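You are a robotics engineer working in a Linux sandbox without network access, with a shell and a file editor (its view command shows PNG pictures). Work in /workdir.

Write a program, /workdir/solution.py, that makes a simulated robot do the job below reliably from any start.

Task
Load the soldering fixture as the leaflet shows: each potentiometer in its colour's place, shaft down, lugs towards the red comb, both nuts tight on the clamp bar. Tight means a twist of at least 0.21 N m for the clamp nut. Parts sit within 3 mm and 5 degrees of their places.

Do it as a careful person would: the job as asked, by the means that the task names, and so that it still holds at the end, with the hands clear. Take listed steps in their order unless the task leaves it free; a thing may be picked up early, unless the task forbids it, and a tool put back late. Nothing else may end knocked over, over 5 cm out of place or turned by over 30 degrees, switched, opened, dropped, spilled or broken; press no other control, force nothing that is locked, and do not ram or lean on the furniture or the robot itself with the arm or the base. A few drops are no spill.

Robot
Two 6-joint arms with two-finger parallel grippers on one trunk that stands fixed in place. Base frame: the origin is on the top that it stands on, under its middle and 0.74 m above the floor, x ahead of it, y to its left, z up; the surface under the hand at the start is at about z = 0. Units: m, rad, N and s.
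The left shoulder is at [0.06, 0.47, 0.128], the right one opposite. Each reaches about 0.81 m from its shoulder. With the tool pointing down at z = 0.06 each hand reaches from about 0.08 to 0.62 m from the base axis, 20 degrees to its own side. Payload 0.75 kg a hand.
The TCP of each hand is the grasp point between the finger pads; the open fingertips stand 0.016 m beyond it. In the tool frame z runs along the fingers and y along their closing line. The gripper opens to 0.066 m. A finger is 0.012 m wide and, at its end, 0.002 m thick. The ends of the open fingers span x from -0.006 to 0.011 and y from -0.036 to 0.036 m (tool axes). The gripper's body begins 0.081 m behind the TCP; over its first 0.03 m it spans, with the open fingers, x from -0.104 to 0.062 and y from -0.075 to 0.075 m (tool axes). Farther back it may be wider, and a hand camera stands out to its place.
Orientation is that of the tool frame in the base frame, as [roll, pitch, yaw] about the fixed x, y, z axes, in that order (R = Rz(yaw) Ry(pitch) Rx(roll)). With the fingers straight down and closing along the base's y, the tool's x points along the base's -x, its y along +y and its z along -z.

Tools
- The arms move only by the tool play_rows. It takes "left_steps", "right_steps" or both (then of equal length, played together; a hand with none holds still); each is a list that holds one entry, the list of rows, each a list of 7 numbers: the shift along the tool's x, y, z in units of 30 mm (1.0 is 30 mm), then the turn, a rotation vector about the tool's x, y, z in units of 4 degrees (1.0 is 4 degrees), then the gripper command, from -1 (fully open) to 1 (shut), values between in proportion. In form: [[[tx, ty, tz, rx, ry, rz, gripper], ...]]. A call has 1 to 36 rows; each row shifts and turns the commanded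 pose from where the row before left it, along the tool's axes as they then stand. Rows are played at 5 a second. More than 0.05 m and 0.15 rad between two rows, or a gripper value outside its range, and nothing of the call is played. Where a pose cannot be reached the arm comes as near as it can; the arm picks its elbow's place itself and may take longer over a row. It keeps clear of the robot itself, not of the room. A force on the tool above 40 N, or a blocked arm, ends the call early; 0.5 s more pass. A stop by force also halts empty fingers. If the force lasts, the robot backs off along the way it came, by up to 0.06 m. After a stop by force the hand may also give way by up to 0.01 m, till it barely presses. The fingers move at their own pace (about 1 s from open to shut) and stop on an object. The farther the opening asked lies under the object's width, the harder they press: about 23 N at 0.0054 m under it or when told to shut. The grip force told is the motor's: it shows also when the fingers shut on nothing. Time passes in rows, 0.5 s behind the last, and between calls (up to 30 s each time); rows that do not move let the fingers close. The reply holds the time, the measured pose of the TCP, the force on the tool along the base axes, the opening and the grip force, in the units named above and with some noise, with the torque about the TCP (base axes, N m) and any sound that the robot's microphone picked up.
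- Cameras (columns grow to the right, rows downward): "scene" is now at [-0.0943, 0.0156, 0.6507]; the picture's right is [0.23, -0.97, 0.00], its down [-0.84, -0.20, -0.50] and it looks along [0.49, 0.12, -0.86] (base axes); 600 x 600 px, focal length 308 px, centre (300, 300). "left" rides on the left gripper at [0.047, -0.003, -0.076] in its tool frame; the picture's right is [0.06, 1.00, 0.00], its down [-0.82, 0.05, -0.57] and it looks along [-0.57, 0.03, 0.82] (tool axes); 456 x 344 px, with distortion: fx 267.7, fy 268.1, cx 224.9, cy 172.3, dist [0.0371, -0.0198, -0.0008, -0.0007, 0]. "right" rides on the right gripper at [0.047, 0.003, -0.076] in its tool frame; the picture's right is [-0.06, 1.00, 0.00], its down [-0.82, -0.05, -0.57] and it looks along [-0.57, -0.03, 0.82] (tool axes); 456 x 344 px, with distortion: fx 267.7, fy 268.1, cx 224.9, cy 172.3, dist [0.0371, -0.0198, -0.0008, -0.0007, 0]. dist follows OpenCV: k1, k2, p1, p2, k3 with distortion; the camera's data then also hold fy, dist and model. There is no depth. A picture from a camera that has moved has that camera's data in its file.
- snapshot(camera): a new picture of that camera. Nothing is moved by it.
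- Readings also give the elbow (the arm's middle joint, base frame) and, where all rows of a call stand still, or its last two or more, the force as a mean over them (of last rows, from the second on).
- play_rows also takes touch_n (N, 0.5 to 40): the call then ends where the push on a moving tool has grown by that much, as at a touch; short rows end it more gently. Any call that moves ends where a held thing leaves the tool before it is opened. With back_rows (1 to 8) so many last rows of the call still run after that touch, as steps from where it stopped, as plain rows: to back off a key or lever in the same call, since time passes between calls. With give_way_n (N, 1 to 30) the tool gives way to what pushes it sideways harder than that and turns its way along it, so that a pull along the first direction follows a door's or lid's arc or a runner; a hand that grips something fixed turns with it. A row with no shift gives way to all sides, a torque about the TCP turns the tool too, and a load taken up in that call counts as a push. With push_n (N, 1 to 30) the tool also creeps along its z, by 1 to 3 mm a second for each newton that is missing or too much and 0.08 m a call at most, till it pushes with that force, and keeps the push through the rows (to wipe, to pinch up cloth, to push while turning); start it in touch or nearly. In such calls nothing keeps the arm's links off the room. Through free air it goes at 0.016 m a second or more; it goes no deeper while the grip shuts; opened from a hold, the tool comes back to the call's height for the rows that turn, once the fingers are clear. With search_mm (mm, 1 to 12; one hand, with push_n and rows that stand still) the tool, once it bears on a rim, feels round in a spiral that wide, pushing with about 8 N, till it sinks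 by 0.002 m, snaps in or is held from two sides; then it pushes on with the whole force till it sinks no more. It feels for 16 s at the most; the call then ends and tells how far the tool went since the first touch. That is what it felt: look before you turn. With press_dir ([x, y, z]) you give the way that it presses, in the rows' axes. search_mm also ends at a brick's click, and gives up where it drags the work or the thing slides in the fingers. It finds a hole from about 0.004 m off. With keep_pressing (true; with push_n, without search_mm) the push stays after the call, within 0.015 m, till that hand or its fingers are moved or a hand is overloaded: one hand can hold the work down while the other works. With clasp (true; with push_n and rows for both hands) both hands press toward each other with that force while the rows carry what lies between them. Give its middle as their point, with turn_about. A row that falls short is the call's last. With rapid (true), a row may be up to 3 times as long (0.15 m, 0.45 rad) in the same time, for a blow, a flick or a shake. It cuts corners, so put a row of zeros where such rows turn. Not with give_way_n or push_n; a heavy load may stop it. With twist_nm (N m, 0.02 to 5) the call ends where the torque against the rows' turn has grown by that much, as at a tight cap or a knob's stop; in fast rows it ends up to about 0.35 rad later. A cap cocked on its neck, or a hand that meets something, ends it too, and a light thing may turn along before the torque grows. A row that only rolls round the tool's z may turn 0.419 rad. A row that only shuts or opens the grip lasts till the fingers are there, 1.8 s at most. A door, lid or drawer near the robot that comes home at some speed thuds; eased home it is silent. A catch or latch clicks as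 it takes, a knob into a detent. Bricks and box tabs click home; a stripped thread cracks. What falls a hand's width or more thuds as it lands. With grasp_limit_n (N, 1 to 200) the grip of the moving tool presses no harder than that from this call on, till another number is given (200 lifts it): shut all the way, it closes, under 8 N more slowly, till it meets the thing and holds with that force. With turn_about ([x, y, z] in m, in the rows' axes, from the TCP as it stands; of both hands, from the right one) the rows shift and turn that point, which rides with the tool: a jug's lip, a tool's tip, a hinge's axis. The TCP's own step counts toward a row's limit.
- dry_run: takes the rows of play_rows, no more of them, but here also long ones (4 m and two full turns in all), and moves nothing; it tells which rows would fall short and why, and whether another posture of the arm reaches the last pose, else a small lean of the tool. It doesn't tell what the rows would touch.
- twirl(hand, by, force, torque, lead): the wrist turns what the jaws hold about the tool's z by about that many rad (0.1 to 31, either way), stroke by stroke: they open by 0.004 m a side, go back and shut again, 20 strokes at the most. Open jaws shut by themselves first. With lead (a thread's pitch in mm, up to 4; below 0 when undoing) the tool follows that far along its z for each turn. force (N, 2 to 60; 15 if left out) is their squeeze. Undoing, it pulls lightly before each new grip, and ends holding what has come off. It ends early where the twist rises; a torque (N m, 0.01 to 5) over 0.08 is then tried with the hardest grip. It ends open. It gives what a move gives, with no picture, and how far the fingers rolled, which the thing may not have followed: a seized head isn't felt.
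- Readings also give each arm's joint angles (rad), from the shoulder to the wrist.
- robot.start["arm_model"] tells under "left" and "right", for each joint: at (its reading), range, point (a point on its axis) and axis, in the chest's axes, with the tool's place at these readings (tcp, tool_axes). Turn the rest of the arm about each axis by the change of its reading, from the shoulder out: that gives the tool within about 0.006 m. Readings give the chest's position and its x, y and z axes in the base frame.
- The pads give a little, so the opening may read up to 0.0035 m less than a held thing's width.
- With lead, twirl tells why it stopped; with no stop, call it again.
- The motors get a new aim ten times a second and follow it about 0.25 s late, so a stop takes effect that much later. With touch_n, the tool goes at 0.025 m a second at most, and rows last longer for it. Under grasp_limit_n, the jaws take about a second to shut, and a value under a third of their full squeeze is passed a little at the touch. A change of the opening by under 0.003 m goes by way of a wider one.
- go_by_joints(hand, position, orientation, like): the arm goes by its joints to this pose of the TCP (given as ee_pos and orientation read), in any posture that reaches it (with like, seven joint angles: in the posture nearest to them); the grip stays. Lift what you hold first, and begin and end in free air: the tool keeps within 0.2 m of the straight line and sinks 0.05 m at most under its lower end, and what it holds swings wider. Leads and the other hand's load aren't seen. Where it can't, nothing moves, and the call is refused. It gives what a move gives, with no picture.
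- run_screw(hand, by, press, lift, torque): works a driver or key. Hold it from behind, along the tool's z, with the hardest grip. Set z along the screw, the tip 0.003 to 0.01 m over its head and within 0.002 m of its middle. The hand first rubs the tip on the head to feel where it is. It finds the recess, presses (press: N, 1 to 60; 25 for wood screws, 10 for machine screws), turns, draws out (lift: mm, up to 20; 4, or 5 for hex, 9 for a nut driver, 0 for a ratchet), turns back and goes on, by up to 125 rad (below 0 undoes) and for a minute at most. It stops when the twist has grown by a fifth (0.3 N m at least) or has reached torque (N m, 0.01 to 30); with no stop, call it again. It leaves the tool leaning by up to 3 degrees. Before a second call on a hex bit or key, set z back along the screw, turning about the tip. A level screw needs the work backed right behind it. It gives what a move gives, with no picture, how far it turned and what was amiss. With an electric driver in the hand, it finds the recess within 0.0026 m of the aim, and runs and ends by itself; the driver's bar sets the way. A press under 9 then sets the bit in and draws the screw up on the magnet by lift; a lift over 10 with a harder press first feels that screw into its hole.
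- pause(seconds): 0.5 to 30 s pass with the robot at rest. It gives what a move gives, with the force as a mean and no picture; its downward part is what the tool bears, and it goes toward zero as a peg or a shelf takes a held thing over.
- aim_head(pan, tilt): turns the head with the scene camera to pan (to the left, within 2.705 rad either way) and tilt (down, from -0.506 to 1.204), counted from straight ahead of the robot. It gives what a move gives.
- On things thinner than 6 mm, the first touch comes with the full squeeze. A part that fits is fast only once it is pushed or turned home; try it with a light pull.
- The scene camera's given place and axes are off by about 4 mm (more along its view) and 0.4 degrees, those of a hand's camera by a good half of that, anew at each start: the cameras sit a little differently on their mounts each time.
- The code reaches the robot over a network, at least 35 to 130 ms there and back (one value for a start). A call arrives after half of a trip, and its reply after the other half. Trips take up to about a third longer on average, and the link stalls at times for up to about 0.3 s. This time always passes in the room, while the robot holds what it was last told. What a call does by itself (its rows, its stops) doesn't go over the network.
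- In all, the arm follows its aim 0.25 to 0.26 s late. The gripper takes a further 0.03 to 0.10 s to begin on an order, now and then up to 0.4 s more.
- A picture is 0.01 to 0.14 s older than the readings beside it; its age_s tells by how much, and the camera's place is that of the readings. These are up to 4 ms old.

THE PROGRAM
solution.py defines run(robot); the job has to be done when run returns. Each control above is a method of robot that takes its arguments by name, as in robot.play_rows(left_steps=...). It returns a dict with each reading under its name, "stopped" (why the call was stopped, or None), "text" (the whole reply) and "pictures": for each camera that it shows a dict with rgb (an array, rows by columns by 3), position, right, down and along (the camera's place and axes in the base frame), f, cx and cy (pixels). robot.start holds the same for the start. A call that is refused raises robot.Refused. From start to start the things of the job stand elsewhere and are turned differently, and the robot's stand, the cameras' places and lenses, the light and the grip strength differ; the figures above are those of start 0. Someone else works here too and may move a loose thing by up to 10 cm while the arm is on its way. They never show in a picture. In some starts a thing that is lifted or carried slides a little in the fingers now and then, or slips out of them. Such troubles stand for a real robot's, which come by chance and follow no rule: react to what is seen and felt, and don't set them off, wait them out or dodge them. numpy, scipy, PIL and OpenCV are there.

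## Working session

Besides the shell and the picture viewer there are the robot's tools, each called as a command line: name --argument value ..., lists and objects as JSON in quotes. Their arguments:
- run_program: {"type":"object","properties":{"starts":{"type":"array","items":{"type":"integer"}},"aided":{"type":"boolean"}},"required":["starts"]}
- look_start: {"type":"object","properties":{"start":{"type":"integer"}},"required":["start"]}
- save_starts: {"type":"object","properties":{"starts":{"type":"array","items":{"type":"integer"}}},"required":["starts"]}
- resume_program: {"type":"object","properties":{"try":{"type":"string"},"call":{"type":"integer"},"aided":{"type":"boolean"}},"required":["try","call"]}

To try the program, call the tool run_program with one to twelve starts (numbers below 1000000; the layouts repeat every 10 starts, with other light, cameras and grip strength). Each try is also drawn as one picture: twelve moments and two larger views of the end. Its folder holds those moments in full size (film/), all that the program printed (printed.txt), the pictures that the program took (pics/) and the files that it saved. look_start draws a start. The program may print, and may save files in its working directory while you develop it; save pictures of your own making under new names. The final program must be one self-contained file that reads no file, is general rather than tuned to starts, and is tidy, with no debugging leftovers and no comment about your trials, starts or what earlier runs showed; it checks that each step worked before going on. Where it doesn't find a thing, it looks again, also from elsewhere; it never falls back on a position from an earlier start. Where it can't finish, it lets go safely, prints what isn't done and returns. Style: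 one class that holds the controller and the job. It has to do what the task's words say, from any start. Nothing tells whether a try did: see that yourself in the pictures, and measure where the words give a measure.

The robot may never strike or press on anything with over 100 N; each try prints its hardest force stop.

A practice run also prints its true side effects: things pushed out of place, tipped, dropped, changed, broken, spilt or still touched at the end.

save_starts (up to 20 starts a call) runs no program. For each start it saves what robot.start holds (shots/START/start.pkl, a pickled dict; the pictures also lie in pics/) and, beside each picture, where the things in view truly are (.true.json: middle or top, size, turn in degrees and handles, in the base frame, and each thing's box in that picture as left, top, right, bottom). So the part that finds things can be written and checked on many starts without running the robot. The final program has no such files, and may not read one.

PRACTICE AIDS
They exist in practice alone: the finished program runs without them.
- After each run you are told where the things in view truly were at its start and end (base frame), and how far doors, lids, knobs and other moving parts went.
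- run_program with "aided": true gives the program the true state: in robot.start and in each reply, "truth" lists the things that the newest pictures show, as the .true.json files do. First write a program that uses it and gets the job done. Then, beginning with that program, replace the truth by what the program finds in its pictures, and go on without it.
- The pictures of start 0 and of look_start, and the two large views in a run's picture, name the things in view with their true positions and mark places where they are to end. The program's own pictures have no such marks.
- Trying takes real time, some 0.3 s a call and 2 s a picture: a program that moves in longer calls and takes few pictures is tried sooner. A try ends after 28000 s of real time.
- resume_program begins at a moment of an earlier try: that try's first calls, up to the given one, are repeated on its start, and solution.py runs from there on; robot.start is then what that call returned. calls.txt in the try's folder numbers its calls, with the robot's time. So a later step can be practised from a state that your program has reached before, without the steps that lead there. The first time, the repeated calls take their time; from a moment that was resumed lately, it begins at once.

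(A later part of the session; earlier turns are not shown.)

resume_program --try "009_start0" --call 22

```text
start 0: the program ran to its end; ended at 50 s after 3 calls; force stops 0; side effects: none; picture: runs/010_start0/film.png
truly, at the start (base frame, m): nest bar middle [0.205, -0.105, 0.013], turned -4.0 degrees; clamp bar middle [0.225, -0.197, 0.007], turned 13.0 degrees; lead comb middle [0.294, -0.278, 0.014], turned -177.0 degrees; green potentiometer middle [0.141, 0.342, 0.016], turned 21.0 degrees; green potentiometer middle [0.395, 0.313, 0.016], turned 61.0 degrees; blue potentiometer middle [0.352, 0.523, 0.016], turned 94.0 degrees; green potentiometer middle [0.389, 0.175, 0.016], turned 38.0 degrees; blue potentiometer middle [0.44, 0.332, 0.016], turned -13.0 degrees; blue potentiometer middle [0.343, 0.28, 0.016], turned 44.0 degrees; green potentiometer middle [0.247, 0.542, 0.016], turned 86.0 degrees; blue potentiometer middle [0.157, 0.233, 0.016], turned -151.0 degrees; clamp nut middle [0.138, 0.082, 0.008], turned 68.0 degrees; clamp nut middle [0.377, 0.122, 0.008], turned 94.0 degrees; thumb nut middle [0.403, -0.468, 0.008], turned 90.0 degrees; thumb nut middle [0.338, -0.468, 0.008], turned 90.0 degrees; spacer middle [0.273, -0.468, 0.017], turned 90.0 degrees
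truly, at the end (base frame, m): nest bar middle [0.205, -0.105, 0.013], turned -4.0 degrees; clamp bar middle [0.225, -0.197, 0.007], turned 13.0 degrees; lead comb middle [0.294, -0.278, 0.014], turned -177.0 degrees; green potentiometer middle [0.141, 0.342, 0.016], turned 21.0 degrees; green potentiometer middle [0.395, 0.313, 0.016], turned 61.0 degrees; green potentiometer middle [0.389, 0.175, 0.016], turned 38.0 degrees; blue potentiometer middle [0.44, 0.332, 0.016], turned -13.0 degrees; blue potentiometer middle [0.343, 0.28, 0.016], turned 44.0 degrees; blue potentiometer middle [0.157, 0.233, 0.016], turned -151.0 degrees; clamp nut middle [0.138, 0.082, 0.008], turned 68.0 degrees; clamp nut middle [0.377, 0.122, 0.008], turned 94.0 degrees; dimmer board middle [0.308, -0.365, 0.029], turned 0.0 degrees; spacer middle [0.273, -0.468, 0.017], turned 90.0 degrees; thumb nut middle [0.338, -0.468, 0.008], turned 90.0 degrees; thumb nut middle [0.403, -0.468, 0.008], turned 90.0 degrees; spacer middle [0.208, -0.468, 0.017], turned 90.0 degrees
[43 0s] plan nest 98.62 16.65 0.00 0.00 0.00 100.00 left grasp -2.60 0.00 22.00 -180.00 0.00 0.00 seat 0.1
[43 0s]   route left 0.018 3 [99.08 14.09 50.  ] [-1.47  0.45  1.54  0.03  1.19 -0.07] 0.3
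[44 50s]   glide l 19  dq [-1.31  1.02  0.71  0.2  -2.45  1.68] miss mm [-0.54 -0.23 -0.66] F [0.3, -0.5, 1.1]
[46 50s]   fit 22 ['left', 'scene'] {'plate': 1.0, 'nest': 0.05, 'clamp': 0.99, 'comb': 0.94, 'nut 9': 1.0} dl -1.37 -1.69 -0.12 0.14 -0.27 0.03
Traceback (most recent call last):
  File "solution.py", line 1588, in run
    try: experiment(L)
         ~~~~~~~~~~^^^
  File "solution.py", line 1596, in experiment
    L.load(step);L.checkpoint(step.label)
    ~~~~~~^^^^^^
  File "solution.py", line 1503, in load
    self.pick(move.hand, name, move.grasp)
    ~~~~~~~~~^^^^^^^^^^^^^^^^^^^^^^^^^^^^^
  File "solution.py", line 1365, in pick
    self.confirm(hand, name)
    ~~~~~~~~~~~~^^^^^^^^^^^^
  File "solution.py", line 1358, in confirm
    raise RuntimeError(f"the {kind} part has been moved")
RuntimeError: the nest part has been moved
```

```bash
cd /workdir; ls; wc -l src/*; cat runs/009_start0/calls.txt | cut -c1-140 | head -80
```

```text
a10.py
a6.py
a7.py
a8.py
a9.py
an1.py
build.py
built.py
dbg.py
dev.py
e1.py
e2.py
ed.py
fing.py
fing2.py
geo1.py
kin.py
m1.py
m10.py
m2.py
m3.py
m4.py
m5.py
m6.py
m7.py
m8.py
m9.py
mont.py
ortho0.py
pics
runs
sfm.py
sfm2.py
sfm3.py
shots
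solution.py
src
start0
t1.py
t2.py
t3.py
t4.py
t5.py
t6.py
t7.py
t8.py
tmp
  112 src/00_head.py
  192 src/10_shapes.py
  424 src/20_class.py
  224 src/25_find.py
  121 src/30_motion.py
  103 src/35_plan.py
   76 src/40_look.py
  200 src/50_handle.py
   63 src/60_job.py
 1515 total
1 2.5 s go_by_joints
2 4.2 s play_rows
3 4.3 s snapshot
4 11.6 s play_rows
5 11.6 s snapshot
6 14.0 s play_rows
7 14.1 s snapshot
8 16.4 s play_rows
9 16.4 s snapshot
10 19.8 s play_rows
11 19.9 s snapshot
12 24.4 s play_rows
13 25.2 s go_by_joints
14 27.1 s play_rows
15 27.2 s snapshot
16 31.5 s play_rows
17 31.6 s snapshot
18 35.9 s play_rows
19 35.9 s snapshot
20 38.9 s play_rows
21 39.0 s snapshot
22 43.9 s play_rows
23 48.2 s play_rows
24 48.3 s snapshot
25 48.3 s snapshot
26 50.6 s play_rows
27 51.4 s play_rows
28 52.3 s play_rows
29 53.1 s play_rows
30 54.0 s play_rows
31 55.4 s play_rows
32 57.5 s play_rows
33 65.5 s play_rows
34 65.5 s snapshot
35 65.6 s snapshot
36 67.8 s play_rows
37 68.7 s play_rows
38 69.7 s play_rows
39 70.6 s play_rows
40 71.6 s play_rows
41 73.1 s play_rows
42 74.1 s play_rows
43 75.8 s play_rows
44 81.6 s play_rows
45 87.5 s play_rows
46 87.5 s snapshot
47 87.6 s snapshot
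48 89.9 s play_rows
49 90.9 s play_rows
50 91.8 s play_rows
51 92.8 s play_rows
52 93.7 s play_rows
53 94.7 s play_rows
54 96.4 s play_rows
55 104.7 s play_rows
56 108.0 s play_rows
57 111.4 s play_rows
58 111.5 s snapshot
59 111.5 s snapshot
60 111.5 s snapshot
61 113.5 s play_rows
62 113.6 s snapshot
63 113.6 s snapshot
64 113.7 s snapshot
65 114.9 s play_rows
66 115.6 s play_rows
67 116.4 s play_rows
68 117.1 s play_rows
69 119.3 s play_rows
70 121.0 s play_rows
71 121.1 s snapshot
72 121.1 s snapshot
73 122.3 s play_rows
74 123.1 s play_rows
75 124.0 s play_rows
76 125.0 s play_rows
77 127.1 s play_rows
78 129.1 s play_rows
79 129.1 s snapshot
80 129.2 s snapshot
```

```bash
cd /workdir; cat src/00_head.py src/10_shapes.py src/20_class.py
```

```text
"""Load the soldering fixture: nest bar, comb, eight potentiometers, clamp bar and two nuts.

The arms' readings are too coarse for these fits, so one Kalman state holds the arms' calibration,
the cameras' mounts and the pose of every part, and each picture refines it by matching the parts'
outlines. The joints are driven against their friction to the angles that this state asks for.
"""
from functools import lru_cache
from itertools import islice, product
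from types import SimpleNamespace

import cv2
import numpy as np
from scipy.sparse.csgraph import dijkstra
from scipy.spatial import ConvexHull
from scipy.spatial.transform import Rotation

MM = 0.001
DEG = np.pi / 180
SIDE = {"left": 1, "right": -1}
UPPER_ARM, ELBOW_OFFSET, FOREARM, WRIST_TO_TCP = 0.3, 0.05955, 0.3, 0.1997
FULL_OPENING = 0.066
LIFTING_REACH, LOWERING_REACH = 0.51, 0.56  # from the shoulder, with the heavy nest bar

# Fixture frame, in mm: origin on the table midway between the studs, x along the bars, -y to the comb.
PLATE_TOP, STUD_X, STUD_TOP = 10, 142, 70
PIN_X, PIN_Y, PIN_TOP = 124, -66, 26
NEST_TOP, SHAFT, POT_TOP, CLAMP_TOP = 22, 20, 32, 14
PLACES_X = (np.arange(8) - 3.5) * 31
PLACE_COLOURS = ("green", "green", "blue", "green", "blue", "blue", "green", "blue")
BENCH_X, BENCH_Y = (-460, 450), (-400, 290)
COLOURS = ("green", "blue")
BARS = ("nest", "comb", "clamp")
ENDS = (-1, 1)
WIDTH = {"nest": 28, "comb": 14, "clamp": 14, "nut": 29.4, "green": 16, "blue": 16}


def frame(position=(0, 0, 0), turn=(0, 0, 0)):
    pose = np.eye(4)
    pose[:3, :3] = cv2.Rodrigues(np.asarray(turn, float))[0]
    pose[:3, 3] = position
    return pose


def shift(x=0.0, y=0.0, z=0.0):
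    return frame((x, y, z))


def spin(x=0.0, y=0.0, z=0.0):
    return frame(turn=(x, y, z))


def inverse(pose):
    back = np.eye(4)
    back[:3, :3] = pose[:3, :3].T
    back[:3, 3] = -pose[:3, 3] @ pose[:3, :3]
    return back


def apply(pose, points):
    return np.asarray(points) @ pose[:3, :3].T + pose[:3, 3]


def turn_of(pose):
    return Rotation.from_matrix(pose[:3, :3]).as_rotvec()


def yaw_of(pose):
    return np.arctan2(pose[1, 0] - pose[0, 1], pose[0, 0] + pose[1, 1])


def lean_of(pose):
    """How far a tool pose is from pointing straight down."""
    return np.arccos(np.clip(-pose[2, 2], -1, 1))


def twist_of(pose):
    return np.r_[pose[:3, 3], turn_of(pose)]


def in_units(spread):
    """Three lengths in mm and three angles in degrees, in m and rad."""
    return np.multiply(spread, [MM] * 3 + [DEG] * 3)


def ramp(rows):
    """Shares of a move, row by row, with a gentle start and end."""
    count = np.arange(int(np.ceil(rows)) + (2 if rows > 1 else 0) or 1)
    steps = np.minimum(np.minimum(count, count[::-1]) + 1, 3)
    return np.cumsum(steps) / steps.sum()


def wrap(angle):
    return (angle + np.pi) % (2 * np.pi) - np.pi


def unit(vectors):
    return vectors / np.maximum(np.linalg.norm(vectors, axis=-1, keepdims=True), 1e-12)


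def adjoint(pose):
    """Maps a small shift and turn in the pose's own axes to a twist about the outer origin."""
    matrix = np.zeros((6, 6))
    matrix[:3, :3] = matrix[3:, 3:] = pose[:3, :3]
    matrix[:3, 3:] = np.cross(pose[:3, 3], pose[:3, :3].T).T
    return matrix


def tool_down(position, heading, lean=0.0):
    """Tool pose with the camera looking towards `heading` and the fingers leaning that way."""
    return frame(position, (0, 0, heading)) @ spin(y=np.pi - lean)


def box(x, y, z, bevel=0.0):
    """Corner points of a box given by its three spans, its edges rounded by `bevel`."""
    corners = np.array([(a, b, c) for a in x for b in y for c in z], float)
    if not bevel:
        return corners
    outward = np.sign(corners - corners.mean(axis=0))
    arcs = unit(np.array([(a, b, c) for a in (0, 1) for b in (0, 1) for c in (0, 1)][1:], float))
    return (corners[:, None] + bevel * outward[:, None] * (arcs - 1)).reshape(-1, 3)


def cylinder(x, y, z, diameter):
    angles = np.arange(24) * np.pi / 12
    return np.array([(x + diameter / 2 * np.cos(a), y + diameter / 2 * np.sin(a), h) for a in angles for h in z])


def disc(x, y, z, diameter):
    return cylinder(x, y, (z - 0.01, z + 0.01), diameter)


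def bulk(boxes, spacing=4):
    """A body for clearance checks: its boxes (given as low and high corner in mm) and points along their edges."""
    boxes = np.array(boxes, float)
    cloud = [np.roll((value, a, b), axis) for low, high in boxes for axis in range(3)
             for value in np.linspace(low[axis], high[axis], int((high - low)[axis] / spacing) + 2)
             for a in (low[axis - 2], high[axis - 2]) for b in (low[axis - 1], high[axis - 1])]
    return SimpleNamespace(boxes=boxes * MM, cloud=np.unique(cloud, axis=0) * MM)


def shape(solids, marks=(), unseen=(), above=-np.inf, spacing=4):
    """A part's bulk with samples of its edges. Solids and marks are (points in mm, tone) and convex."""
    samples, tones, owners = [], [], []
    for index, (points, tone) in enumerate([*solids, *marks]):
        hull = ConvexHull(points)
        normals = hull.equations[:, :3]
        for face, (corners, neighbours) in enumerate(zip(hull.simplices, hull.neighbors)):
            for opposite, other in enumerate(neighbours):
                a, b = points[np.delete(corners, opposite)] * MM
                if other > face and normals[face] @ normals[other] < 0.9999 and max(a[2], b[2]) > above:
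                    count = int(np.ceil(np.linalg.norm(b - a) / MM))
                    samples += [(a + (b - a) * (k + 0.5) / count, (b - a) / count, normals[face], normals[other])
                                for k in range(count)]
                    tones += [tone] * count
                    owners += [index if index < len(solids) else -1] * count
    model = bulk([(p.min(axis=0), p.max(axis=0)) for p in [points for points, _ in solids] + list(unseen)], spacing)
    model.at, model.along, model.face_a, model.face_b = np.array(samples).transpose(1, 0, 2)
    model.tone, model.owner, model.rank = np.array(tones), np.array(owners), np.arange(len(tones)) * 0.618034 % 1
    return model


def part_shapes():
    posts = [x + s * 8.8 for x in PLACES_X for s in ENDS]
    shapes = {
        "plate": shape([(box((-160.2, 160.2), (-88, 37), (0, PLATE_TOP)), "dark")],
                       unseen=[cylinder(s * STUD_X, 0, (PLATE_TOP, STUD_TOP), 6) for s in ENDS]
                       + [cylinder(s * PIN_X, PIN_Y, (PLATE_TOP, PIN_TOP), 6) for s in ENDS]
                       + [box((-182, 182), (-37.5, -13.5), (0, 6))]),
        "nest": shape([], [(disc(x, 0, NEST_TOP, 7.2), "dark") for x in PLACES_X[:-1]]
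                      + [(disc(s * STUD_X, 0, NEST_TOP, 6.4), "dark") for s in ENDS]
                      + [(box((x - 1.5, x + 1.5), (-13.5, -9.5), (NEST_TOP, 25)), "dark") for x in posts],
                      unseen=[box((-153, 153), (-14, 14), (0, NEST_TOP))]),
        "comb": shape([(box((-133, 133), (-7, 7), (0, 22)), "red")]
                      + [(box((x - 12.5, x + 12.5), (-7, 7), (20, 28), 1), "red") for x in PLACES_X[1:] - 15.5],
                      [(disc(s * PIN_X, 0, 22, 6.6), "dark") for s in ENDS], spacing=6),
        "clamp": shape([(box((-153, 153), (-7, 7), (0, CLAMP_TOP)), "orange")],
                       [(disc(s * STUD_X, 0, CLAMP_TOP, 6.7), "dark") for s in ENDS]),
        "nut": shape([(cylinder(0, 0, (3, 15), 29.4), "dark")], [(disc(0, 0, 15, 5.4), "dark")],
                     unseen=[cylinder(0, 0, (0, 3), 16)]),
        "rack": shape([(box((-52, 52), (-100, 100), (0, 24)), "wood")]),
        "leaflet": shape([(box((-213, 213), (0, 3), (0, 302)), "pale")], spacing=12),
    }
    for colour in COLOURS:
        shapes[colour] = shape([(box((-8, 8), (-8, 8), (SHAFT, POT_TOP), 1.5), colour)],
                               [(disc(0, 0, POT_TOP, 9.7), "pale")],
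                               unseen=[cylinder(0, 0, (0, SHAFT), 6), box((-6.5, 6.5), (-20, -8), (20, 21.5))])
    for s in ENDS:
        corners = [(2.6 + x * (5.2 + 0.2 * up), s * y, 16 - up)
                   for x in ENDS for up in (0, 36) for y in (0.04 * up, 0.5 + 0.44 * up)]
        shapes[f"finger{s}"] = shape([(np.array(corners), "dark")], above=0)
    return shapes


@lru_cache
def gripper_bulk(opening):
    """The fingers, rails, camera, bracket and wrist in the tool frame, for an opening in mm."""
    steps = (0, 4, 9, 14, 21, 30, 41, 54, 70, 97)
    fingers = [np.sort([(-2.8 - 0.2 * up, s * opening / 2, 16 - up),
                        (8 + 0.2 * up, s * (opening / 2 + min(1.5 + 0.43 * up, 34)), 16 - start)], axis=0)
               for s in ENDS for start, up in zip(steps, steps[1:])]
    return bulk(fingers + [((-32, -75, -130), (32, 75, -78)), ((25, -28, -115), (65, 28, -62)),
                           ((-106, -32, -170), (0, 32, -79)), ((-45, -45, -240), (45, 45, -110))], 400)


@lru_cache
def grasps(kind):
    """Ways to hold a part: the tool's pose in the part's frame, the point pinched, and a cost."""
    leans, headings, holds = (0, 10, -10, 20, -20, 30, -30, 42, -42), (0, 180), [(11 if kind == "clamp" else 13, 9, 0)]
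    if kind == "nut":
        headings, holds = range(0, 360, 30), [(12, 9, 0)]
    if kind in COLOURS:
        leans = [quarter + lean for quarter in range(-90, 270, 90) for lean in (0, 10, -10, 20, -20, 30, -30, 40, -40)]
        headings, holds = range(0, 360, 90), [(27.5, 11.5, 0), (28, 14, 1), (24, 14, 1.2)]
    found = []
    for heading, lean, (height, depth, cost) in product(headings, leans, holds):
        pinch = tool_down((0, 0, height * MM), heading * DEG, lean * DEG)
        pose = pinch @ shift(0 if kind == "nut" else -2.6 * MM, 0, -depth * MM)
        if kind in COLOURS and heading % 180 == 0:
            if apply(pose, box((-2.8, 8), (0, 0), (-20, 16)) * MM)[:, 2].min() < 22.5 * MM:
                continue
            cost += 0.7
        found.append(SimpleNamespace(pose=pose, pinch=pinch, cost=cost))
    return found


def rests(kind):
    """The poses in which a part stays on a level surface at the origin."""
    if kind not in COLOURS:
        return [np.eye(4)]
    lying = [(spin(x=-np.pi / 2), 8), (spin(y=np.pi / 2), 8), (spin(y=-np.pi / 2), 8), (spin(x=np.pi), 6)]
    return [np.eye(4)] + [shift(z=height * MM) @ turn @ shift(z=-0.026) for turn, height in lying]


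def pot_surface():
    """Points on a potentiometer with their normals, areas and looks: body, disc, lug board or bare metal."""
    grid = np.arange(-7, 8, 2)
    patches = []
    for s, a, b in product(ENDS, grid, grid):
        looks = 0 if np.hypot(a, b) > 4 + s else 2 - s
        patches.append(((a, b, 26 + 6 * s), (0, 0, s), 4, looks))
        if abs(b) < 6:
            patches += [((8 * s, a, 26 + b), (s, 0, 0), 4, 0), ((a, 8 * s, 26 + b), (0, s, 0), 4, 0)]
            if a < 4:
                patches.append(((b * 1.08, a - 12, 20.7 + 0.7 * s), (0, 0, s), 4.3, 2 if a > -2 else 3))
    for angle, z in product(np.arange(8) * np.pi / 4, range(1, SHAFT, 2)):
        patches.append(((3 * np.cos(angle), 3 * np.sin(angle), z), (np.cos(angle), np.sin(angle), 0), 4.7, 3))
    points, normals, areas, looks = map(np.array, zip(*patches))
    return SimpleNamespace(points=(points - (0, 0, 26)) * MM, normals=normals, areas=areas * MM ** 2, looks=looks)


def tone_of(rgb, tone):
    """A value that is about one higher on a surface of this tone than beside it."""
    red, green, blue = rgb[..., 0], rgb[..., 1], rgb[..., 2]
    if tone == "blue":
        return 2 * (blue - red) / (blue + red + 20)
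    if tone == "green":
        return 3.5 * (2 * green - red - blue) / (2 * green + red + blue + 40)
    if tone == "red":
        return 2 * (red - green) / (red + green + 20)
    if tone == "orange":
        return 1.8 * (red - blue) / (red + blue + 20)
    if tone == "wood":
        return 3 * (red - blue) / (red + blue + 20)
    if tone == "pale":
        return np.log(red + 8)
    return -1.6 * np.log((red + green + blue) / 3 + 8)


def crossings(starts, ends, boxes):
    """Where each line, counted from 0 at its start to 1 at its end, enters each box."""
    step = (ends - starts)[:, None]
    step = np.where(np.abs(step) < 1e-9, 1e-9, step)
    low, high = (boxes[:, 0] - starts) / step, (boxes[:, 1] - starts) / step
    enter, leave = np.minimum(low, high).max(axis=2), np.maximum(low, high).min(axis=2)
    return np.where((enter < leave) & (leave > 0), enter, np.inf)



def least_distance(points, boxes):
    """Between points and boxes that are given along matching axes; below zero inside."""
    outside = np.maximum(boxes[..., 0, :] - points, points - boxes[..., 1, :])
    deepest = outside.max(axis=-1)
    return np.where(deepest > 0, np.linalg.norm(np.maximum(outside, 0), axis=-1), deepest)


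def merged(bodies):
    """Many (pose, bulk) as one cloud and one list of boxes, for `distance`."""
    return SimpleNamespace(cloud=np.vstack([apply(pose, body.cloud) for pose, body in bodies]),
                           to_local=np.array([inverse(pose)[:3] for pose, body in bodies for _ in body.boxes]),
                           boxes=np.vstack([body.boxes for _, body in bodies]))


def distance(pose, body, others, limit=0.03):
    """The gap between a bulk at a pose and merged bodies, up to a limit."""
    low, high = body.boxes[:, 0].min(axis=0), body.boxes[:, 1].max(axis=0)
    points = apply(inverse(pose), others.cloud)
    points = points[np.all((points > low - limit) & (points < high + limit), axis=1)]
    centre = others.to_local @ pose @ np.r_[(low + high) / 2, 1]
    near = least_distance(centre, others.boxes) < np.linalg.norm(high - low) / 2 + limit
    relative = others.to_local[near] @ pose
    own = body.cloud @ relative[:, :, :3].transpose(0, 2, 1) + relative[:, None, :, 3]
    return min(least_distance(points[:, None], body.boxes).min(initial=limit),
               least_distance(own, others.boxes[near, None]).min(initial=limit))

class FixtureLoader:
    """The controller of both arms and the job."""

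    MATCH = 0.55
    ARM_SPREAD = np.r_[np.array([0.7, 0.7, 1.0, 3, 3, 3]) * DEG, [7 * MM] * 3, [0.4 * DEG] * 3]
    PLAY_SPREAD = np.r_[[0.6 * MM] * 3, [0.15 * DEG] * 3]
    MOUNT_SPREAD = np.r_[[2.5 * MM] * 3, [0.25 * DEG] * 3]
    SCENE_SPREAD = np.r_[4 * MM, 4 * MM, 7 * MM, [0.45 * DEG] * 3]

    UPPER_ARM_BULK = bulk([((-15, -60, -30), (30, 60, 310)), ((0, -55, 270), (95, 55, 330))], 400)
    FOREARM_BULK = bulk([((-35, -45, -20), (35, 45, 330))], 60)
    TRUNK_BULK = bulk([((-55, -55, 0), (55, 55, 25)), ((-55, -36, 0), (36, 36, 90)),
                       ((-105, -30, 90), (-10, 30, 270)), ((-170, -30, 270), (-70, 30, 480))], 30)
    BASE_BULK = bulk([((-105, -48, 0), (105, 48, 20)), ((-48, -105, 0), (48, 105, 20)), ((-80, -80, 0), (80, 80, 20)),
                      ((-195, -60, 0), (72, 60, 80)), ((-50, -75, 0), (50, 75, 150))], 15)
    UNKNOWN_POT_BULK = bulk([((-17, -17, 0), (17, 17, 34))])
    WALLS_BULK = bulk([((-900, -900, 0), (-460, 900, 900)), ((-900, 375, 0), (900, 900, 900))], 2000)
    CLUTTER_BULK = bulk([((-460, 215, 0), (-335, 375, 50)), ((-345, 300, 0), (-225, 375, 50)), ((240, 305, 0), (350, 375, 50)),
< truncated lines 323-488 >
...      """The camera's true pose."""
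        if view.camera == "scene":
            return view.given @ frame(self.value("scene")[:3], self.value("scene")[3:])
        return self.tool(view.camera) @ self.mount(view.camera)

    def mount(self, hand):
        error = self.value(hand + " mount")
        return self.arms[hand].mount @ frame(error[:3], error[3:])

    def eye_twists(self, view):
        held = view.camera in SIDE
        twists = self.tool_twists(view.camera) if held else np.zeros((6, len(self.state)))
        twists[:, self.slots[view.camera + " mount" if held else "scene"]] = adjoint(self.eye(view))
        return twists

    @staticmethod
    def pixels(view, points):
        """Pixels of points in the camera's frame."""
        flat = np.clip(points[..., :2] / np.maximum(points[..., 2:], 1e-4), -1.5, 1.5)
        x, y = flat[..., 0], flat[..., 1]
        k1, k2, p1, p2, _ = view.lens
        r2 = x * x + y * y
        radial = 1 + k1 * r2 + k2 * r2 * r2
        bent = np.stack([x * radial + 2 * p1 * x * y + p2 * (r2 + 2 * x * x),
                         y * radial + 2 * p2 * x * y + p1 * (r2 + 2 * y * y)], axis=-1)
        return bent * view.focal + view.centre

    def on_level(self, view, pixels, height):
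        """Where the rays through these pixels meet a level plane."""
        flat = cv2.undistortPoints(((np.reshape(pixels, (-1, 1, 2)) - view.centre) / view.focal), np.eye(3), view.lens)
        eye = self.eye(view)
        rays = np.pad(flat[:, 0], ((0, 0), (0, 1)), constant_values=1) @ eye[:3, :3].T
        return eye[:3, 3] + rays * ((height - eye[2, 3]) / np.minimum(rays[:, 2:], -1e-3))

    def free_pixels(self, view, margin=3):
        """The part of a picture that the camera's own fingers leave free."""
        free = np.ones(view.rgb.shape[:2], np.uint8)
        if view.camera in SIDE:
            to_camera = inverse(self.mount(view.camera))
            for s in (-1, 1):
                corners = np.array([(16.5, 20, -28), (8, 0, 16), (-2.8, 0, 16), (-15, 2, -40)]) * MM
                corners[:, 1] = s * (corners[:, 1] + self.arms[view.camera].opening / 2)
                outer, near, far, inner = self.pixels(view, apply(to_camera, corners))
                knuckle = near + (outer - near) * 46 / max(outer[1] - near[1], 1)
                outline = [near, far, far + 4 * (inner - far), (228 + s * 500, 700), knuckle + (s * 500, -15), knuckle]
                cv2.fillPoly(free, [np.int32(outline)], 0)
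        return cv2.erode(free, np.ones((2 * margin + 1,) * 2, np.uint8), borderValue=0)

    def arm_bodies(self, hand, q=None, opening=None):
        """(pose, bulk) of an arm's upper arm, forearm and gripper."""
        q = self.arms[hand].q if q is None else q
        _, shoulder, elbow, *_ = self.footing(hand) @ self.links(hand, q + self.value(hand)[:6])
        opening = self.arms[hand].opening if opening is None else opening
        return [(shoulder, self.UPPER_ARM_BULK), (elbow, self.FOREARM_BULK),
                (self.tool(hand, q), gripper_bulk(round(opening / MM)))]

    def bodies(self, skip):
        """(pose, bulk) of all that is known but the arms and things named in `skip`."""
        found = [(self.pose(name), self.UNKNOWN_POT_BULK if thing.kind in COLOURS and not thing.examined
                  else self.shapes[thing.kind]) for name, thing in self.things.items() if name not in skip]
        found += [(np.eye(4), self.TRUNK_BULK)] + [(self.footing(side) @ shift(*arm.shoulder[:2]), self.BASE_BULK)
                                                   for side, arm in self.arms.items()]
        return found + [body for hand in SIDE if hand not in skip for body in self.arm_bodies(hand)]

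    def hidden(self, origin, points, skip):
        """Which of these points in the room lie behind a known thing or an arm."""
        covered = np.zeros(len(points), bool)
        for pose, body in self.bodies(skip):
            to_local = inverse(pose)
            boxes = body.boxes + np.array([[0.6], [-0.6]]) * MM
            covered |= crossings(apply(to_local, origin), apply(to_local, points), boxes).min(axis=1) < 0.999
        return covered

    def uncovered(self, view, skip=()):
        """The pixels that no arm or known thing covers, but for those in `skip`."""
        free, to_camera = self.free_pixels(view), inverse(self.eye(view))
        for pose, body in self.bodies([view.camera, *skip]):
            for corners in body.boxes:
                points = apply(to_camera @ pose, box(*corners.T))
                if points[:, 2].min() < 0.01 < points[:, 2].max():
                    points = apply(to_camera @ pose, bulk([corners / MM], 15).cloud)
                if len(points := points[points[:, 2] > 0.01]):
                    cv2.fillConvexPoly(free, cv2.convexHull(np.int32(self.pixels(view, points).round())), 0)
        return free

    # ------------------------------------------------------------------ matching outlines

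    def outline(self, view, name):
        """The visible outline of a thing: pixels, outward normals and how the unknowns move them."""
        thing = self.things[name]
        model, eye = self.shapes[thing.kind], self.eye(view)
        relative = inverse(eye) @ self.pose(name)
        origin = inverse(relative)[:3, 3]
        sight = model.at - origin
        index = np.flatnonzero(np.sum(sight * model.face_a, 1) * np.sum(sight * model.face_b, 1) < 0)
        points = apply(relative, model.at[index])
        pixel = self.pixels(view, points)
        along = self.pixels(view, apply(relative, model.at[index] + model.along[index])) - pixel
        outward = unit(np.cross(sight[index], model.along[index]))
        outward *= np.sign(np.sum(outward * (model.face_a + model.face_b)[index], 1))[:, None]
        beside = model.at[index] + outward * np.linalg.norm(sight[index], axis=1)[:, None] * 1.5 / view.focal[0]
        free = self.free_pixels(view) if not thing.kind.startswith("finger") else np.pad(
            np.ones(np.subtract(view.rgb.shape[:2], 8)), 4)
        column, row = np.clip(pixel.round(), 0, np.subtract(free.shape[::-1], 1)).astype(int).T
        keep = (points[:, 2] > 0.02) & (free[row, column] > 0) & (model.rank[index] < np.linalg.norm(along, axis=1) / 2)
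        behind = crossings(origin, beside, model.boxes + np.array([[0.05], [-0.05]]) * MM)
        behind[model.owner[index, None] == np.arange(len(model.boxes))] = np.inf
        keep &= behind.min(axis=1) > np.where(model.owner[index] < 0, 0.98, 2)
        keep[keep] = ~self.hidden(eye[:3, 3], apply(self.pose(name), beside[keep]), [view.camera, name])
        index, points, pixel = index[keep], points[keep], pixel[keep]
        normal = unit(along[keep][:, ::-1] * (1, -1))
        normal *= np.sign(np.sum(normal * (self.pixels(view, apply(relative, beside[keep])) - pixel), 1))[:, None]
        pull = np.column_stack([normal, -np.sum(normal * points[:, :2], 1) / points[:, 2]]) * view.focal[0] / points[:, 2:]
        return SimpleNamespace(name=name, view=view, pixel=pixel, normal=normal, tone=model.tone[index],
                               crosswise=np.abs(unit(model.along[index])[:, 0]) < 0.5,
                               rows=np.hstack([pull, np.cross(points, pull)]),
                               twists=adjoint(inverse(eye)) @ (self.thing_twists(name) - self.eye_twists(view)))

    def scan(self, edge, reach):
        """Reads the picture across each outline point: offsets, how well an edge fits there, and its steepness."""
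        offsets = np.arange(-reach - 2, reach + 2.1, 0.5)
        grid = edge.pixel[:, None] + offsets[:, None] * edge.normal[:, None]
        sideways = 0.7 * edge.normal[:, None, ::-1] * (1, -1)
        rgb = sum(cv2.remap(edge.view.rgb, np.float32(grid + k * sideways), None, cv2.INTER_LINEAR,
                            borderMode=cv2.BORDER_REPLICATE) for k in (-1, 0, 1)) / 3
        fits = np.zeros((len(grid), len(offsets) - 6))
        for tone in set(edge.tone):
            level = tone_of(rgb[edge.tone == tone], tone)
            fits[edge.tone == tone] = level[:, :-6] - level[:, 6:]
        if not self.things[edge.name].kind.startswith("finger"):
            fits *= cv2.remap(self.free_pixels(edge.view, 2), np.float32(grid[:, 3:-3]), None, cv2.INTER_NEAREST)
        return offsets[3:-3], fits, np.linalg.norm(rgb[:, 4:-2] - rgb[:, 2:-4], axis=2)

    def find_edges(self, edge, limit):
        """Sets each outline point's distance to the edge that it most likely is, and the trust in that."""
        spread = np.sqrt(np.sum(edge.rows @ (edge.twists @ self.covariance @ edge.twists.T) * edge.rows, 1))
        spread = np.clip(spread, 1.0, limit)
        offsets, fits, steep = self.scan(edge, int(2.5 * spread.max() + 1))
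        peak = np.zeros(steep.shape, bool)
        peak[:, 1:-1] = (steep[:, 1:-1] >= steep[:, :-2]) & (steep[:, 1:-1] > steep[:, 2:])
        score = peak * np.clip(fits, 0, 0.8) * np.exp(-0.25 * (offsets / spread[:, None]) ** 2)
        rows, best = np.arange(len(score)), np.clip(score.argmax(axis=1), 1, len(offsets) - 2)
        before, at, after = (steep[rows, best + k] for k in (-1, 0, 1))
        edge.gap = offsets[best] + 0.25 * np.clip((before - after) / np.minimum(before - 2 * at + after, -1e-6), -1, 1)
        edge.trust = peak[rows, best] * np.clip(fits[rows, best] * 4 - 0.6, 0, 1)
        edge.spread = spread

    def search(self, edges):
        """Moves the state to the best of many draws from its uncertainty, for outlines that may be far off."""
        values, vectors = np.linalg.eigh(self.covariance)
        root = vectors * np.sqrt(np.maximum(values, 0))
        moves = [edge.rows @ edge.twists @ root for edge in edges]
        _, sizes, basis = np.linalg.svd(np.vstack(moves), full_matrices=False)
        basis = basis[sizes > 0.7 * np.sqrt(sum(map(len, moves)))]
        if not len(basis):
            return
        moves = [move @ basis.T for move in moves]
        scans = [self.scan(edge, int(min(3.5 * np.linalg.norm(move, axis=1).max() + 3, 70))) for edge, move in zip(edges, moves)]
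        draws, width = self.random.normal(size=(1500, len(basis))) * 1.2, 1.0
        for _ in range(7):
            score = -0.004 * np.sum(draws ** 2, axis=1)
            for move, (offsets, fits, _) in zip(moves, scans):
                blur = max(0.6 * width * np.sqrt(np.mean(np.sum(move ** 2, 1))), 1)
                thin = slice(None, None, len(move) // 120 + 1)
                field = cv2.GaussianBlur(np.clip(fits[thin], 0, 0.7), (int(3 * blur) * 2 + 1, 1), blur) * max(blur / 3, 1)
                place = np.clip((draws @ move[thin].T - offsets[0]) * 2, 0, len(offsets) - 1).round().astype(int)
                score += field[np.arange(len(field)), place].mean(axis=1) * len(move) / sum(map(len, moves))
            best = draws[np.argsort(-score)[:30]]
            width *= 0.55
            draws = np.vstack([best, np.repeat(best, 25, axis=0) + self.random.normal(size=(750, len(basis))) * width * 0.6])
        self.state = self.state + root @ (best[0] @ basis)

    def outlines(self, views, names):
        found = [self.outline(view, name) for view in views for name in names if self.in_sight(view, name)]
        return [edge for edge in found if len(edge.pixel) >= 10]

    def in_sight(self, view, name):
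        if view.camera == "scene" and self.things[name].kind in COLOURS:
            return False
        points = apply(inverse(self.eye(view)) @ self.pose(name), self.shapes[self.things[name].kind].at[::7])
        pixels = self.pixels(view, points[points[:, 2] > 0.02])
        return np.any(np.all((pixels > 0) & (pixels < view.rgb.shape[1::-1]), axis=1))

    def refine(self, views, names, prior):
        """One robust Kalman update from the outlines; returns the new covariance and each thing's matching share."""
        spread = self.covariance
        edges, posterior = [], spread
        for limit in (4, 3, 1.5, 1):
            edges = self.outlines(views, names)
            for edge in edges:
                self.find_edges(edge, limit)
            origin = self.state.copy()
            for cut in (2.5, 1.6, 1.0, 1.0):
                information, pull = np.zeros_like(spread), np.zeros(len(prior))
                for edge in edges:
                    edge.miss = edge.gap - edge.rows @ (edge.twists @ (self.state - origin))
                    weight = edge.trust * np.clip(1 - (edge.miss / (cut * (edge.spread + 0.3))) ** 2, 0, 1) ** 2
                    weighted = edge.rows.T * weight / (edge.view.noise ** 2 * (1 + len(weight) / 40))
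                    information += edge.twists.T @ (weighted @ edge.rows) @ edge.twists
                    pull += edge.twists.T @ (weighted @ (edge.gap + edge.rows @ (edge.twists @ (origin - prior))))
                posterior = np.linalg.solve(np.eye(len(prior)) + spread @ information, spread)
                self.state = prior + posterior @ pull
        self.edges = edges
        return (posterior + posterior.T) / 2, {name: self.share([edge for edge in edges if edge.name == name])
                                               for name in dict.fromkeys(edge.name for edge in edges)}

    def share(self, edges):
        """The share of one thing's outline that matches; a bar's long edges do not make up for its ends."""
        hits = np.concatenate([(edge.trust > 0.2) & (np.abs(edge.miss) < 1) for edge in edges])
        ends = hits[np.concatenate([edge.crosswise for edge in edges])]
        return min(hits.mean(), ends.mean() + 0.25 if self.things[edges[0].name].kind in BARS and len(ends) > 12 else 1)

    def fit(self, views, names, *searches):
        """Refines the state from these pictures, after a wide search for each group of things in `searches`.

        Returns the matching share of each thing in sight. Things that match badly leave the state as it is.
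        """
        prior = self.state.copy()
        for group in searches:
            if edges := self.outlines(views, group):
                self.search(edges)
        covariance, match = self.refine(views, names, prior)
        good = [name for name in match if match[name] >= self.MATCH]
        if not good:
            self.state, covariance = prior, self.covariance
        elif len(good) < len(match):
            covariance, again = self.refine(views, good, prior)
            match.update(again)
        self.covariance = covariance
        return match

    def fit_fingers(self, view):
        """Finds how the hand's camera sits, from the open fingers."""
        names = [f"finger{s}" for s in (-1, 1)]
        for name, s in zip(names, (-1, 1)):
            self.put(name, name, shift(y=s * self.arms[view.camera].opening / 2), [0.1, 0.1, 0.1, 0.2, 0.2, 0.2], view.camera)
        match = self.fit([view], names, names)
        for name in names:
            self.forget(name)
        return min(match.values(), default=0)
```

```bash
cd /workdir; sed -n 15,190p src/20_class.py
```

```text
                      ((-195, -60, 0), (72, 60, 80)), ((-50, -75, 0), (50, 75, 150))], 15)
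    UNKNOWN_POT_BULK = bulk([((-17, -17, 0), (17, 17, 34))])
    WALLS_BULK = bulk([((-900, -900, 0), (-460, 900, 900)), ((-900, 375, 0), (900, 900, 900))], 2000)
    CLUTTER_BULK = bulk([((-460, 215, 0), (-335, 375, 50)), ((-345, 300, 0), (-225, 375, 50)), ((240, 305, 0), (350, 375, 50)),
                         ((335, 215, 0), (580, 375, 50)), ((450, -130, 0), (900, 140, 14)), ((461, -120, 0), (900, 130, 45)),
                         ((580, 195, 0), (900, 375, 70)), ((580, 230, 0), (900, 375, 270))], 15)

    RISING_LAG = np.array([-2.5, 0, -3.5, -2, -3, -1.5]) * 1e-3
    FALLING_LAG = np.array([2.5, 4, 10.5, 3, 5.5, 3]) * 1e-3
    POSTURES = np.array([(-2.2, 2.2), (-1.2, 1.12), (0.55, 2.95), (-2.0, 2.0), (0.3, 2.08), (-2.85, 2.85)])

    def __init__(self, robot):
        self.robot = robot
        self.shapes = part_shapes()
        self.random = np.random.default_rng(0)
        self.state, self.covariance, self.slots = np.zeros(0), np.zeros((0, 0)), {}
        self.things, self.count = {}, 0
        self.surface = pot_surface()
        self.arms = {hand: self.new_arm(hand) for hand in SIDE}
        self.set_slot("scene", self.SCENE_SPREAD)

    # ------------------------------------------------------------------ kinematics

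    def new_arm(self, hand):
        start = self.robot.start
        model = start["arm_model"][hand]
        signs = np.array([-SIDE[hand], 1, 1, -SIDE[hand], 1, -SIDE[hand]])
        joints = [0, 1, 3, 4, 5, 6]
        self.set_slot(hand, self.ARM_SPREAD)
        self.set_slot(hand + " play", self.PLAY_SPREAD)
        self.set_slot(hand + " mount", self.MOUNT_SPREAD)
        q = signs * np.array(start[hand + "_joint angles"])[joints]
        return SimpleNamespace(
            shoulder=np.add(model["point"][1], start["chest position"]), signs=signs, joints=joints,
            q=q, seen_q=q, aim=q, aim_known=False, rising=np.ones(6, bool), learnt=np.zeros(6),
            grip=-1.0, opening=start[hand + "_opening"],
            mount=inverse(self.read_pose(start, hand)) @ self.picture_pose(start["pictures"][hand]))

    @staticmethod
    def read_pose(reply, hand):
        return frame(reply[hand + "_ee_pos"], Rotation.from_euler("xyz", reply[hand + "_orientation"]).as_rotvec())

    def links(self, hand, q):
        """Frames at the base, shoulder, elbow, forearm, wrist and TCP for these joint angles."""
        base = frame(self.arms[hand].shoulder, (0, 0, q[0]))
        shoulder = base @ spin(y=q[1])
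        elbow = shoulder @ frame((ELBOW_OFFSET, 0, UPPER_ARM), (0, q[2], 0))
        forearm = elbow @ spin(z=q[3])
        wrist = forearm @ frame((0, 0, FOREARM), (0, q[4], 0))
        return base, shoulder, elbow, forearm, wrist, wrist @ frame((0, 0, WRIST_TO_TCP), (0, 0, q[5]))

    def joint_twists(self, hand, q):
        links = self.links(hand, q)
        axes = np.array([link[:3, axis] for link, axis in zip(links, (2, 1, 1, 2, 1, 2))])
        return np.vstack([np.cross([link[:3, 3] for link in links], axes).T, axes.T])

    def solve(self, hand, pose):
        """Joint angles (elbow up, wrist unflipped) that read as this pose, or None out of reach."""
        x, y, z = apply(pose, (0, 0, -WRIST_TO_TCP)) - self.arms[hand].shoulder
        upper, bend = np.hypot(UPPER_ARM, ELBOW_OFFSET), np.arctan2(ELBOW_OFFSET, UPPER_ARM)
        cosine = (x * x + y * y + z * z - upper ** 2 - FOREARM ** 2) / (2 * upper * FOREARM)
        if abs(cosine) > 1:
            return None
        fold = np.arccos(cosine)
        base = np.arctan2(y, x)
        shoulder = np.arctan2(np.hypot(x, y), z) - np.arctan2(FOREARM * np.sin(fold), upper + FOREARM * cosine) - bend
        wrist = inverse(spin(z=base) @ spin(y=shoulder + fold + bend)) @ pose
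        return np.array([base, shoulder, fold + bend, np.arctan2(wrist[1, 2], wrist[0, 2]),
                         np.arccos(np.clip(wrist[2, 2], -1, 1)), np.arctan2(wrist[2, 1], -wrist[2, 0])])

    def footing(self, hand):
        """How the arm stands off the frame that the pictures are measured in."""
        return frame(self.value(hand)[6:9], self.value(hand)[9:])

    def tool(self, hand, q=None):
        """Where the tool truly is at these readings, as far as is known."""
        error, play = self.value(hand), self.value(hand + " play")
        read = self.links(hand, (self.arms[hand].q if q is None else q) + error[:6])[-1]
        return self.footing(hand) @ read @ frame(play[:3], play[3:])

    def joints_for(self, hand, pose):
        """The readings at which the tool truly has this pose, or None."""
        error, play = self.value(hand), self.value(hand + " play")
        q = self.solve(hand, inverse(self.footing(hand)) @ pose @ inverse(frame(play[:3], play[3:])))
        return None if q is None else q - error[:6]

    # ------------------------------------------------------------------ what is known

    def value(self, name):
        return self.state[self.slots[name]]

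    def set_slot(self, name, spread):
        """Gives the state a fresh, independent block of unknowns."""
        if name not in self.slots:
            self.slots[name] = slice(len(self.state), len(self.state) + len(spread))
            self.state = np.pad(self.state, (0, len(spread)))
            self.covariance = np.pad(self.covariance, (0, len(spread)))
        self.state[self.slots[name]] = 0
        self.covariance[self.slots[name]] = self.covariance[:, self.slots[name]] = 0
        self.loosen(name, spread)

    def loosen(self, name, spread, about=None):
        """Adds uncertainty; for a thing it may be given in the axes of a frame that rides on it."""
        root = np.diag(spread) if about is None else adjoint(about) * spread
        self.covariance[self.slots[name], self.slots[name]] += root @ root.T

    def put(self, name, kind, pose, spread, hand=None):
        """Notes a thing at a pose, in the room or in a hand's tool frame; spread is in mm and degrees."""
        self.things[name] = SimpleNamespace(kind=kind, anchor=pose, hand=hand, examined=bool(hand), seated=False)
        self.set_slot(name, in_units(spread))

    def forget(self, name):
        gone = self.slots.pop(name)
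        keep = np.delete(np.arange(len(self.state)), gone)
        self.state, self.covariance = self.state[keep], self.covariance[np.ix_(keep, keep)]
        self.slots = {key: slot if slot.start < gone.start else slice(slot.start - 6, slot.stop - 6)
                      for key, slot in self.slots.items()}
        del self.things[name]

    def named(self, *kinds):
        return [name for name, thing in self.things.items() if thing.kind in kinds]

    def local_pose(self, name):
        return self.things[name].anchor @ frame(self.value(name)[:3], self.value(name)[3:])

    def pose(self, name):
        hand = self.things[name].hand
        return self.tool(hand) @ self.local_pose(name) if hand else self.local_pose(name)

    def tool_twists(self, hand):
        """How each unknown moves the tool."""
        twists = np.zeros((6, len(self.state)))
        twists[:, self.slots[hand]] = np.hstack([self.joint_twists(hand, self.arms[hand].q + self.value(hand)[:6]),
                                                 np.eye(6)])
        twists[:, self.slots[hand + " play"]] = adjoint(self.tool(hand))
        return twists

    def thing_twists(self, name):
        hand = self.things[name].hand
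        twists = self.tool_twists(hand) if hand else np.zeros((6, len(self.state)))
        twists[:, self.slots[name]] = adjoint(self.pose(name))
        return twists

    # ------------------------------------------------------------------ cameras

    @staticmethod
    def picture_pose(picture):
        axes = np.column_stack([picture["right"], picture["down"], picture["along"]])
        return frame(picture["position"], Rotation.from_matrix(axes).as_rotvec())

    def make_view(self, camera, picture):
        rgb = cv2.GaussianBlur(picture["rgb"].astype(np.float32), (0, 0), 0.5)
        sample = rgb[::4, ::4].reshape(-1, 3)
        grey = np.median(sample[(sample.min(axis=1) > 0.65 * sample.max(axis=1)) & (sample[:, 1] >= np.median(sample))], axis=0)
        view = SimpleNamespace(
            camera=camera, rgb=rgb * (140 / grey), noise=0.5 if camera == "scene" else 0.3,
            given=self.picture_pose(picture), focal=np.array([picture["f"], picture.get("fy", picture["f"])]),
            centre=np.array([picture["cx"], picture["cy"]]), lens=np.array(picture.get("dist", np.zeros(5)), float))
        for hand, arm in self.arms.items():
            kept = np.exp(-np.abs(arm.q - arm.seen_q) @ [2, 2, 2, 1, 1, 1])
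            slot = self.slots[hand + " play"]
            self.state[slot] *= kept
            self.covariance[slot] *= kept
            self.covariance[:, slot] *= kept
            self.loosen(hand + " play", self.PLAY_SPREAD * np.sqrt(1 - kept ** 2))
            arm.seen_q = arm.q
        return view

    def eye(self, view):
        """The camera's true pose."""
        if view.camera == "scene":
            return view.given @ frame(self.value("scene")[:3], self.value("scene")[3:])
        return self.tool(view.camera) @ self.mount(view.camera)

    def mount(self, hand):
        error = self.value(hand + " mount")
```

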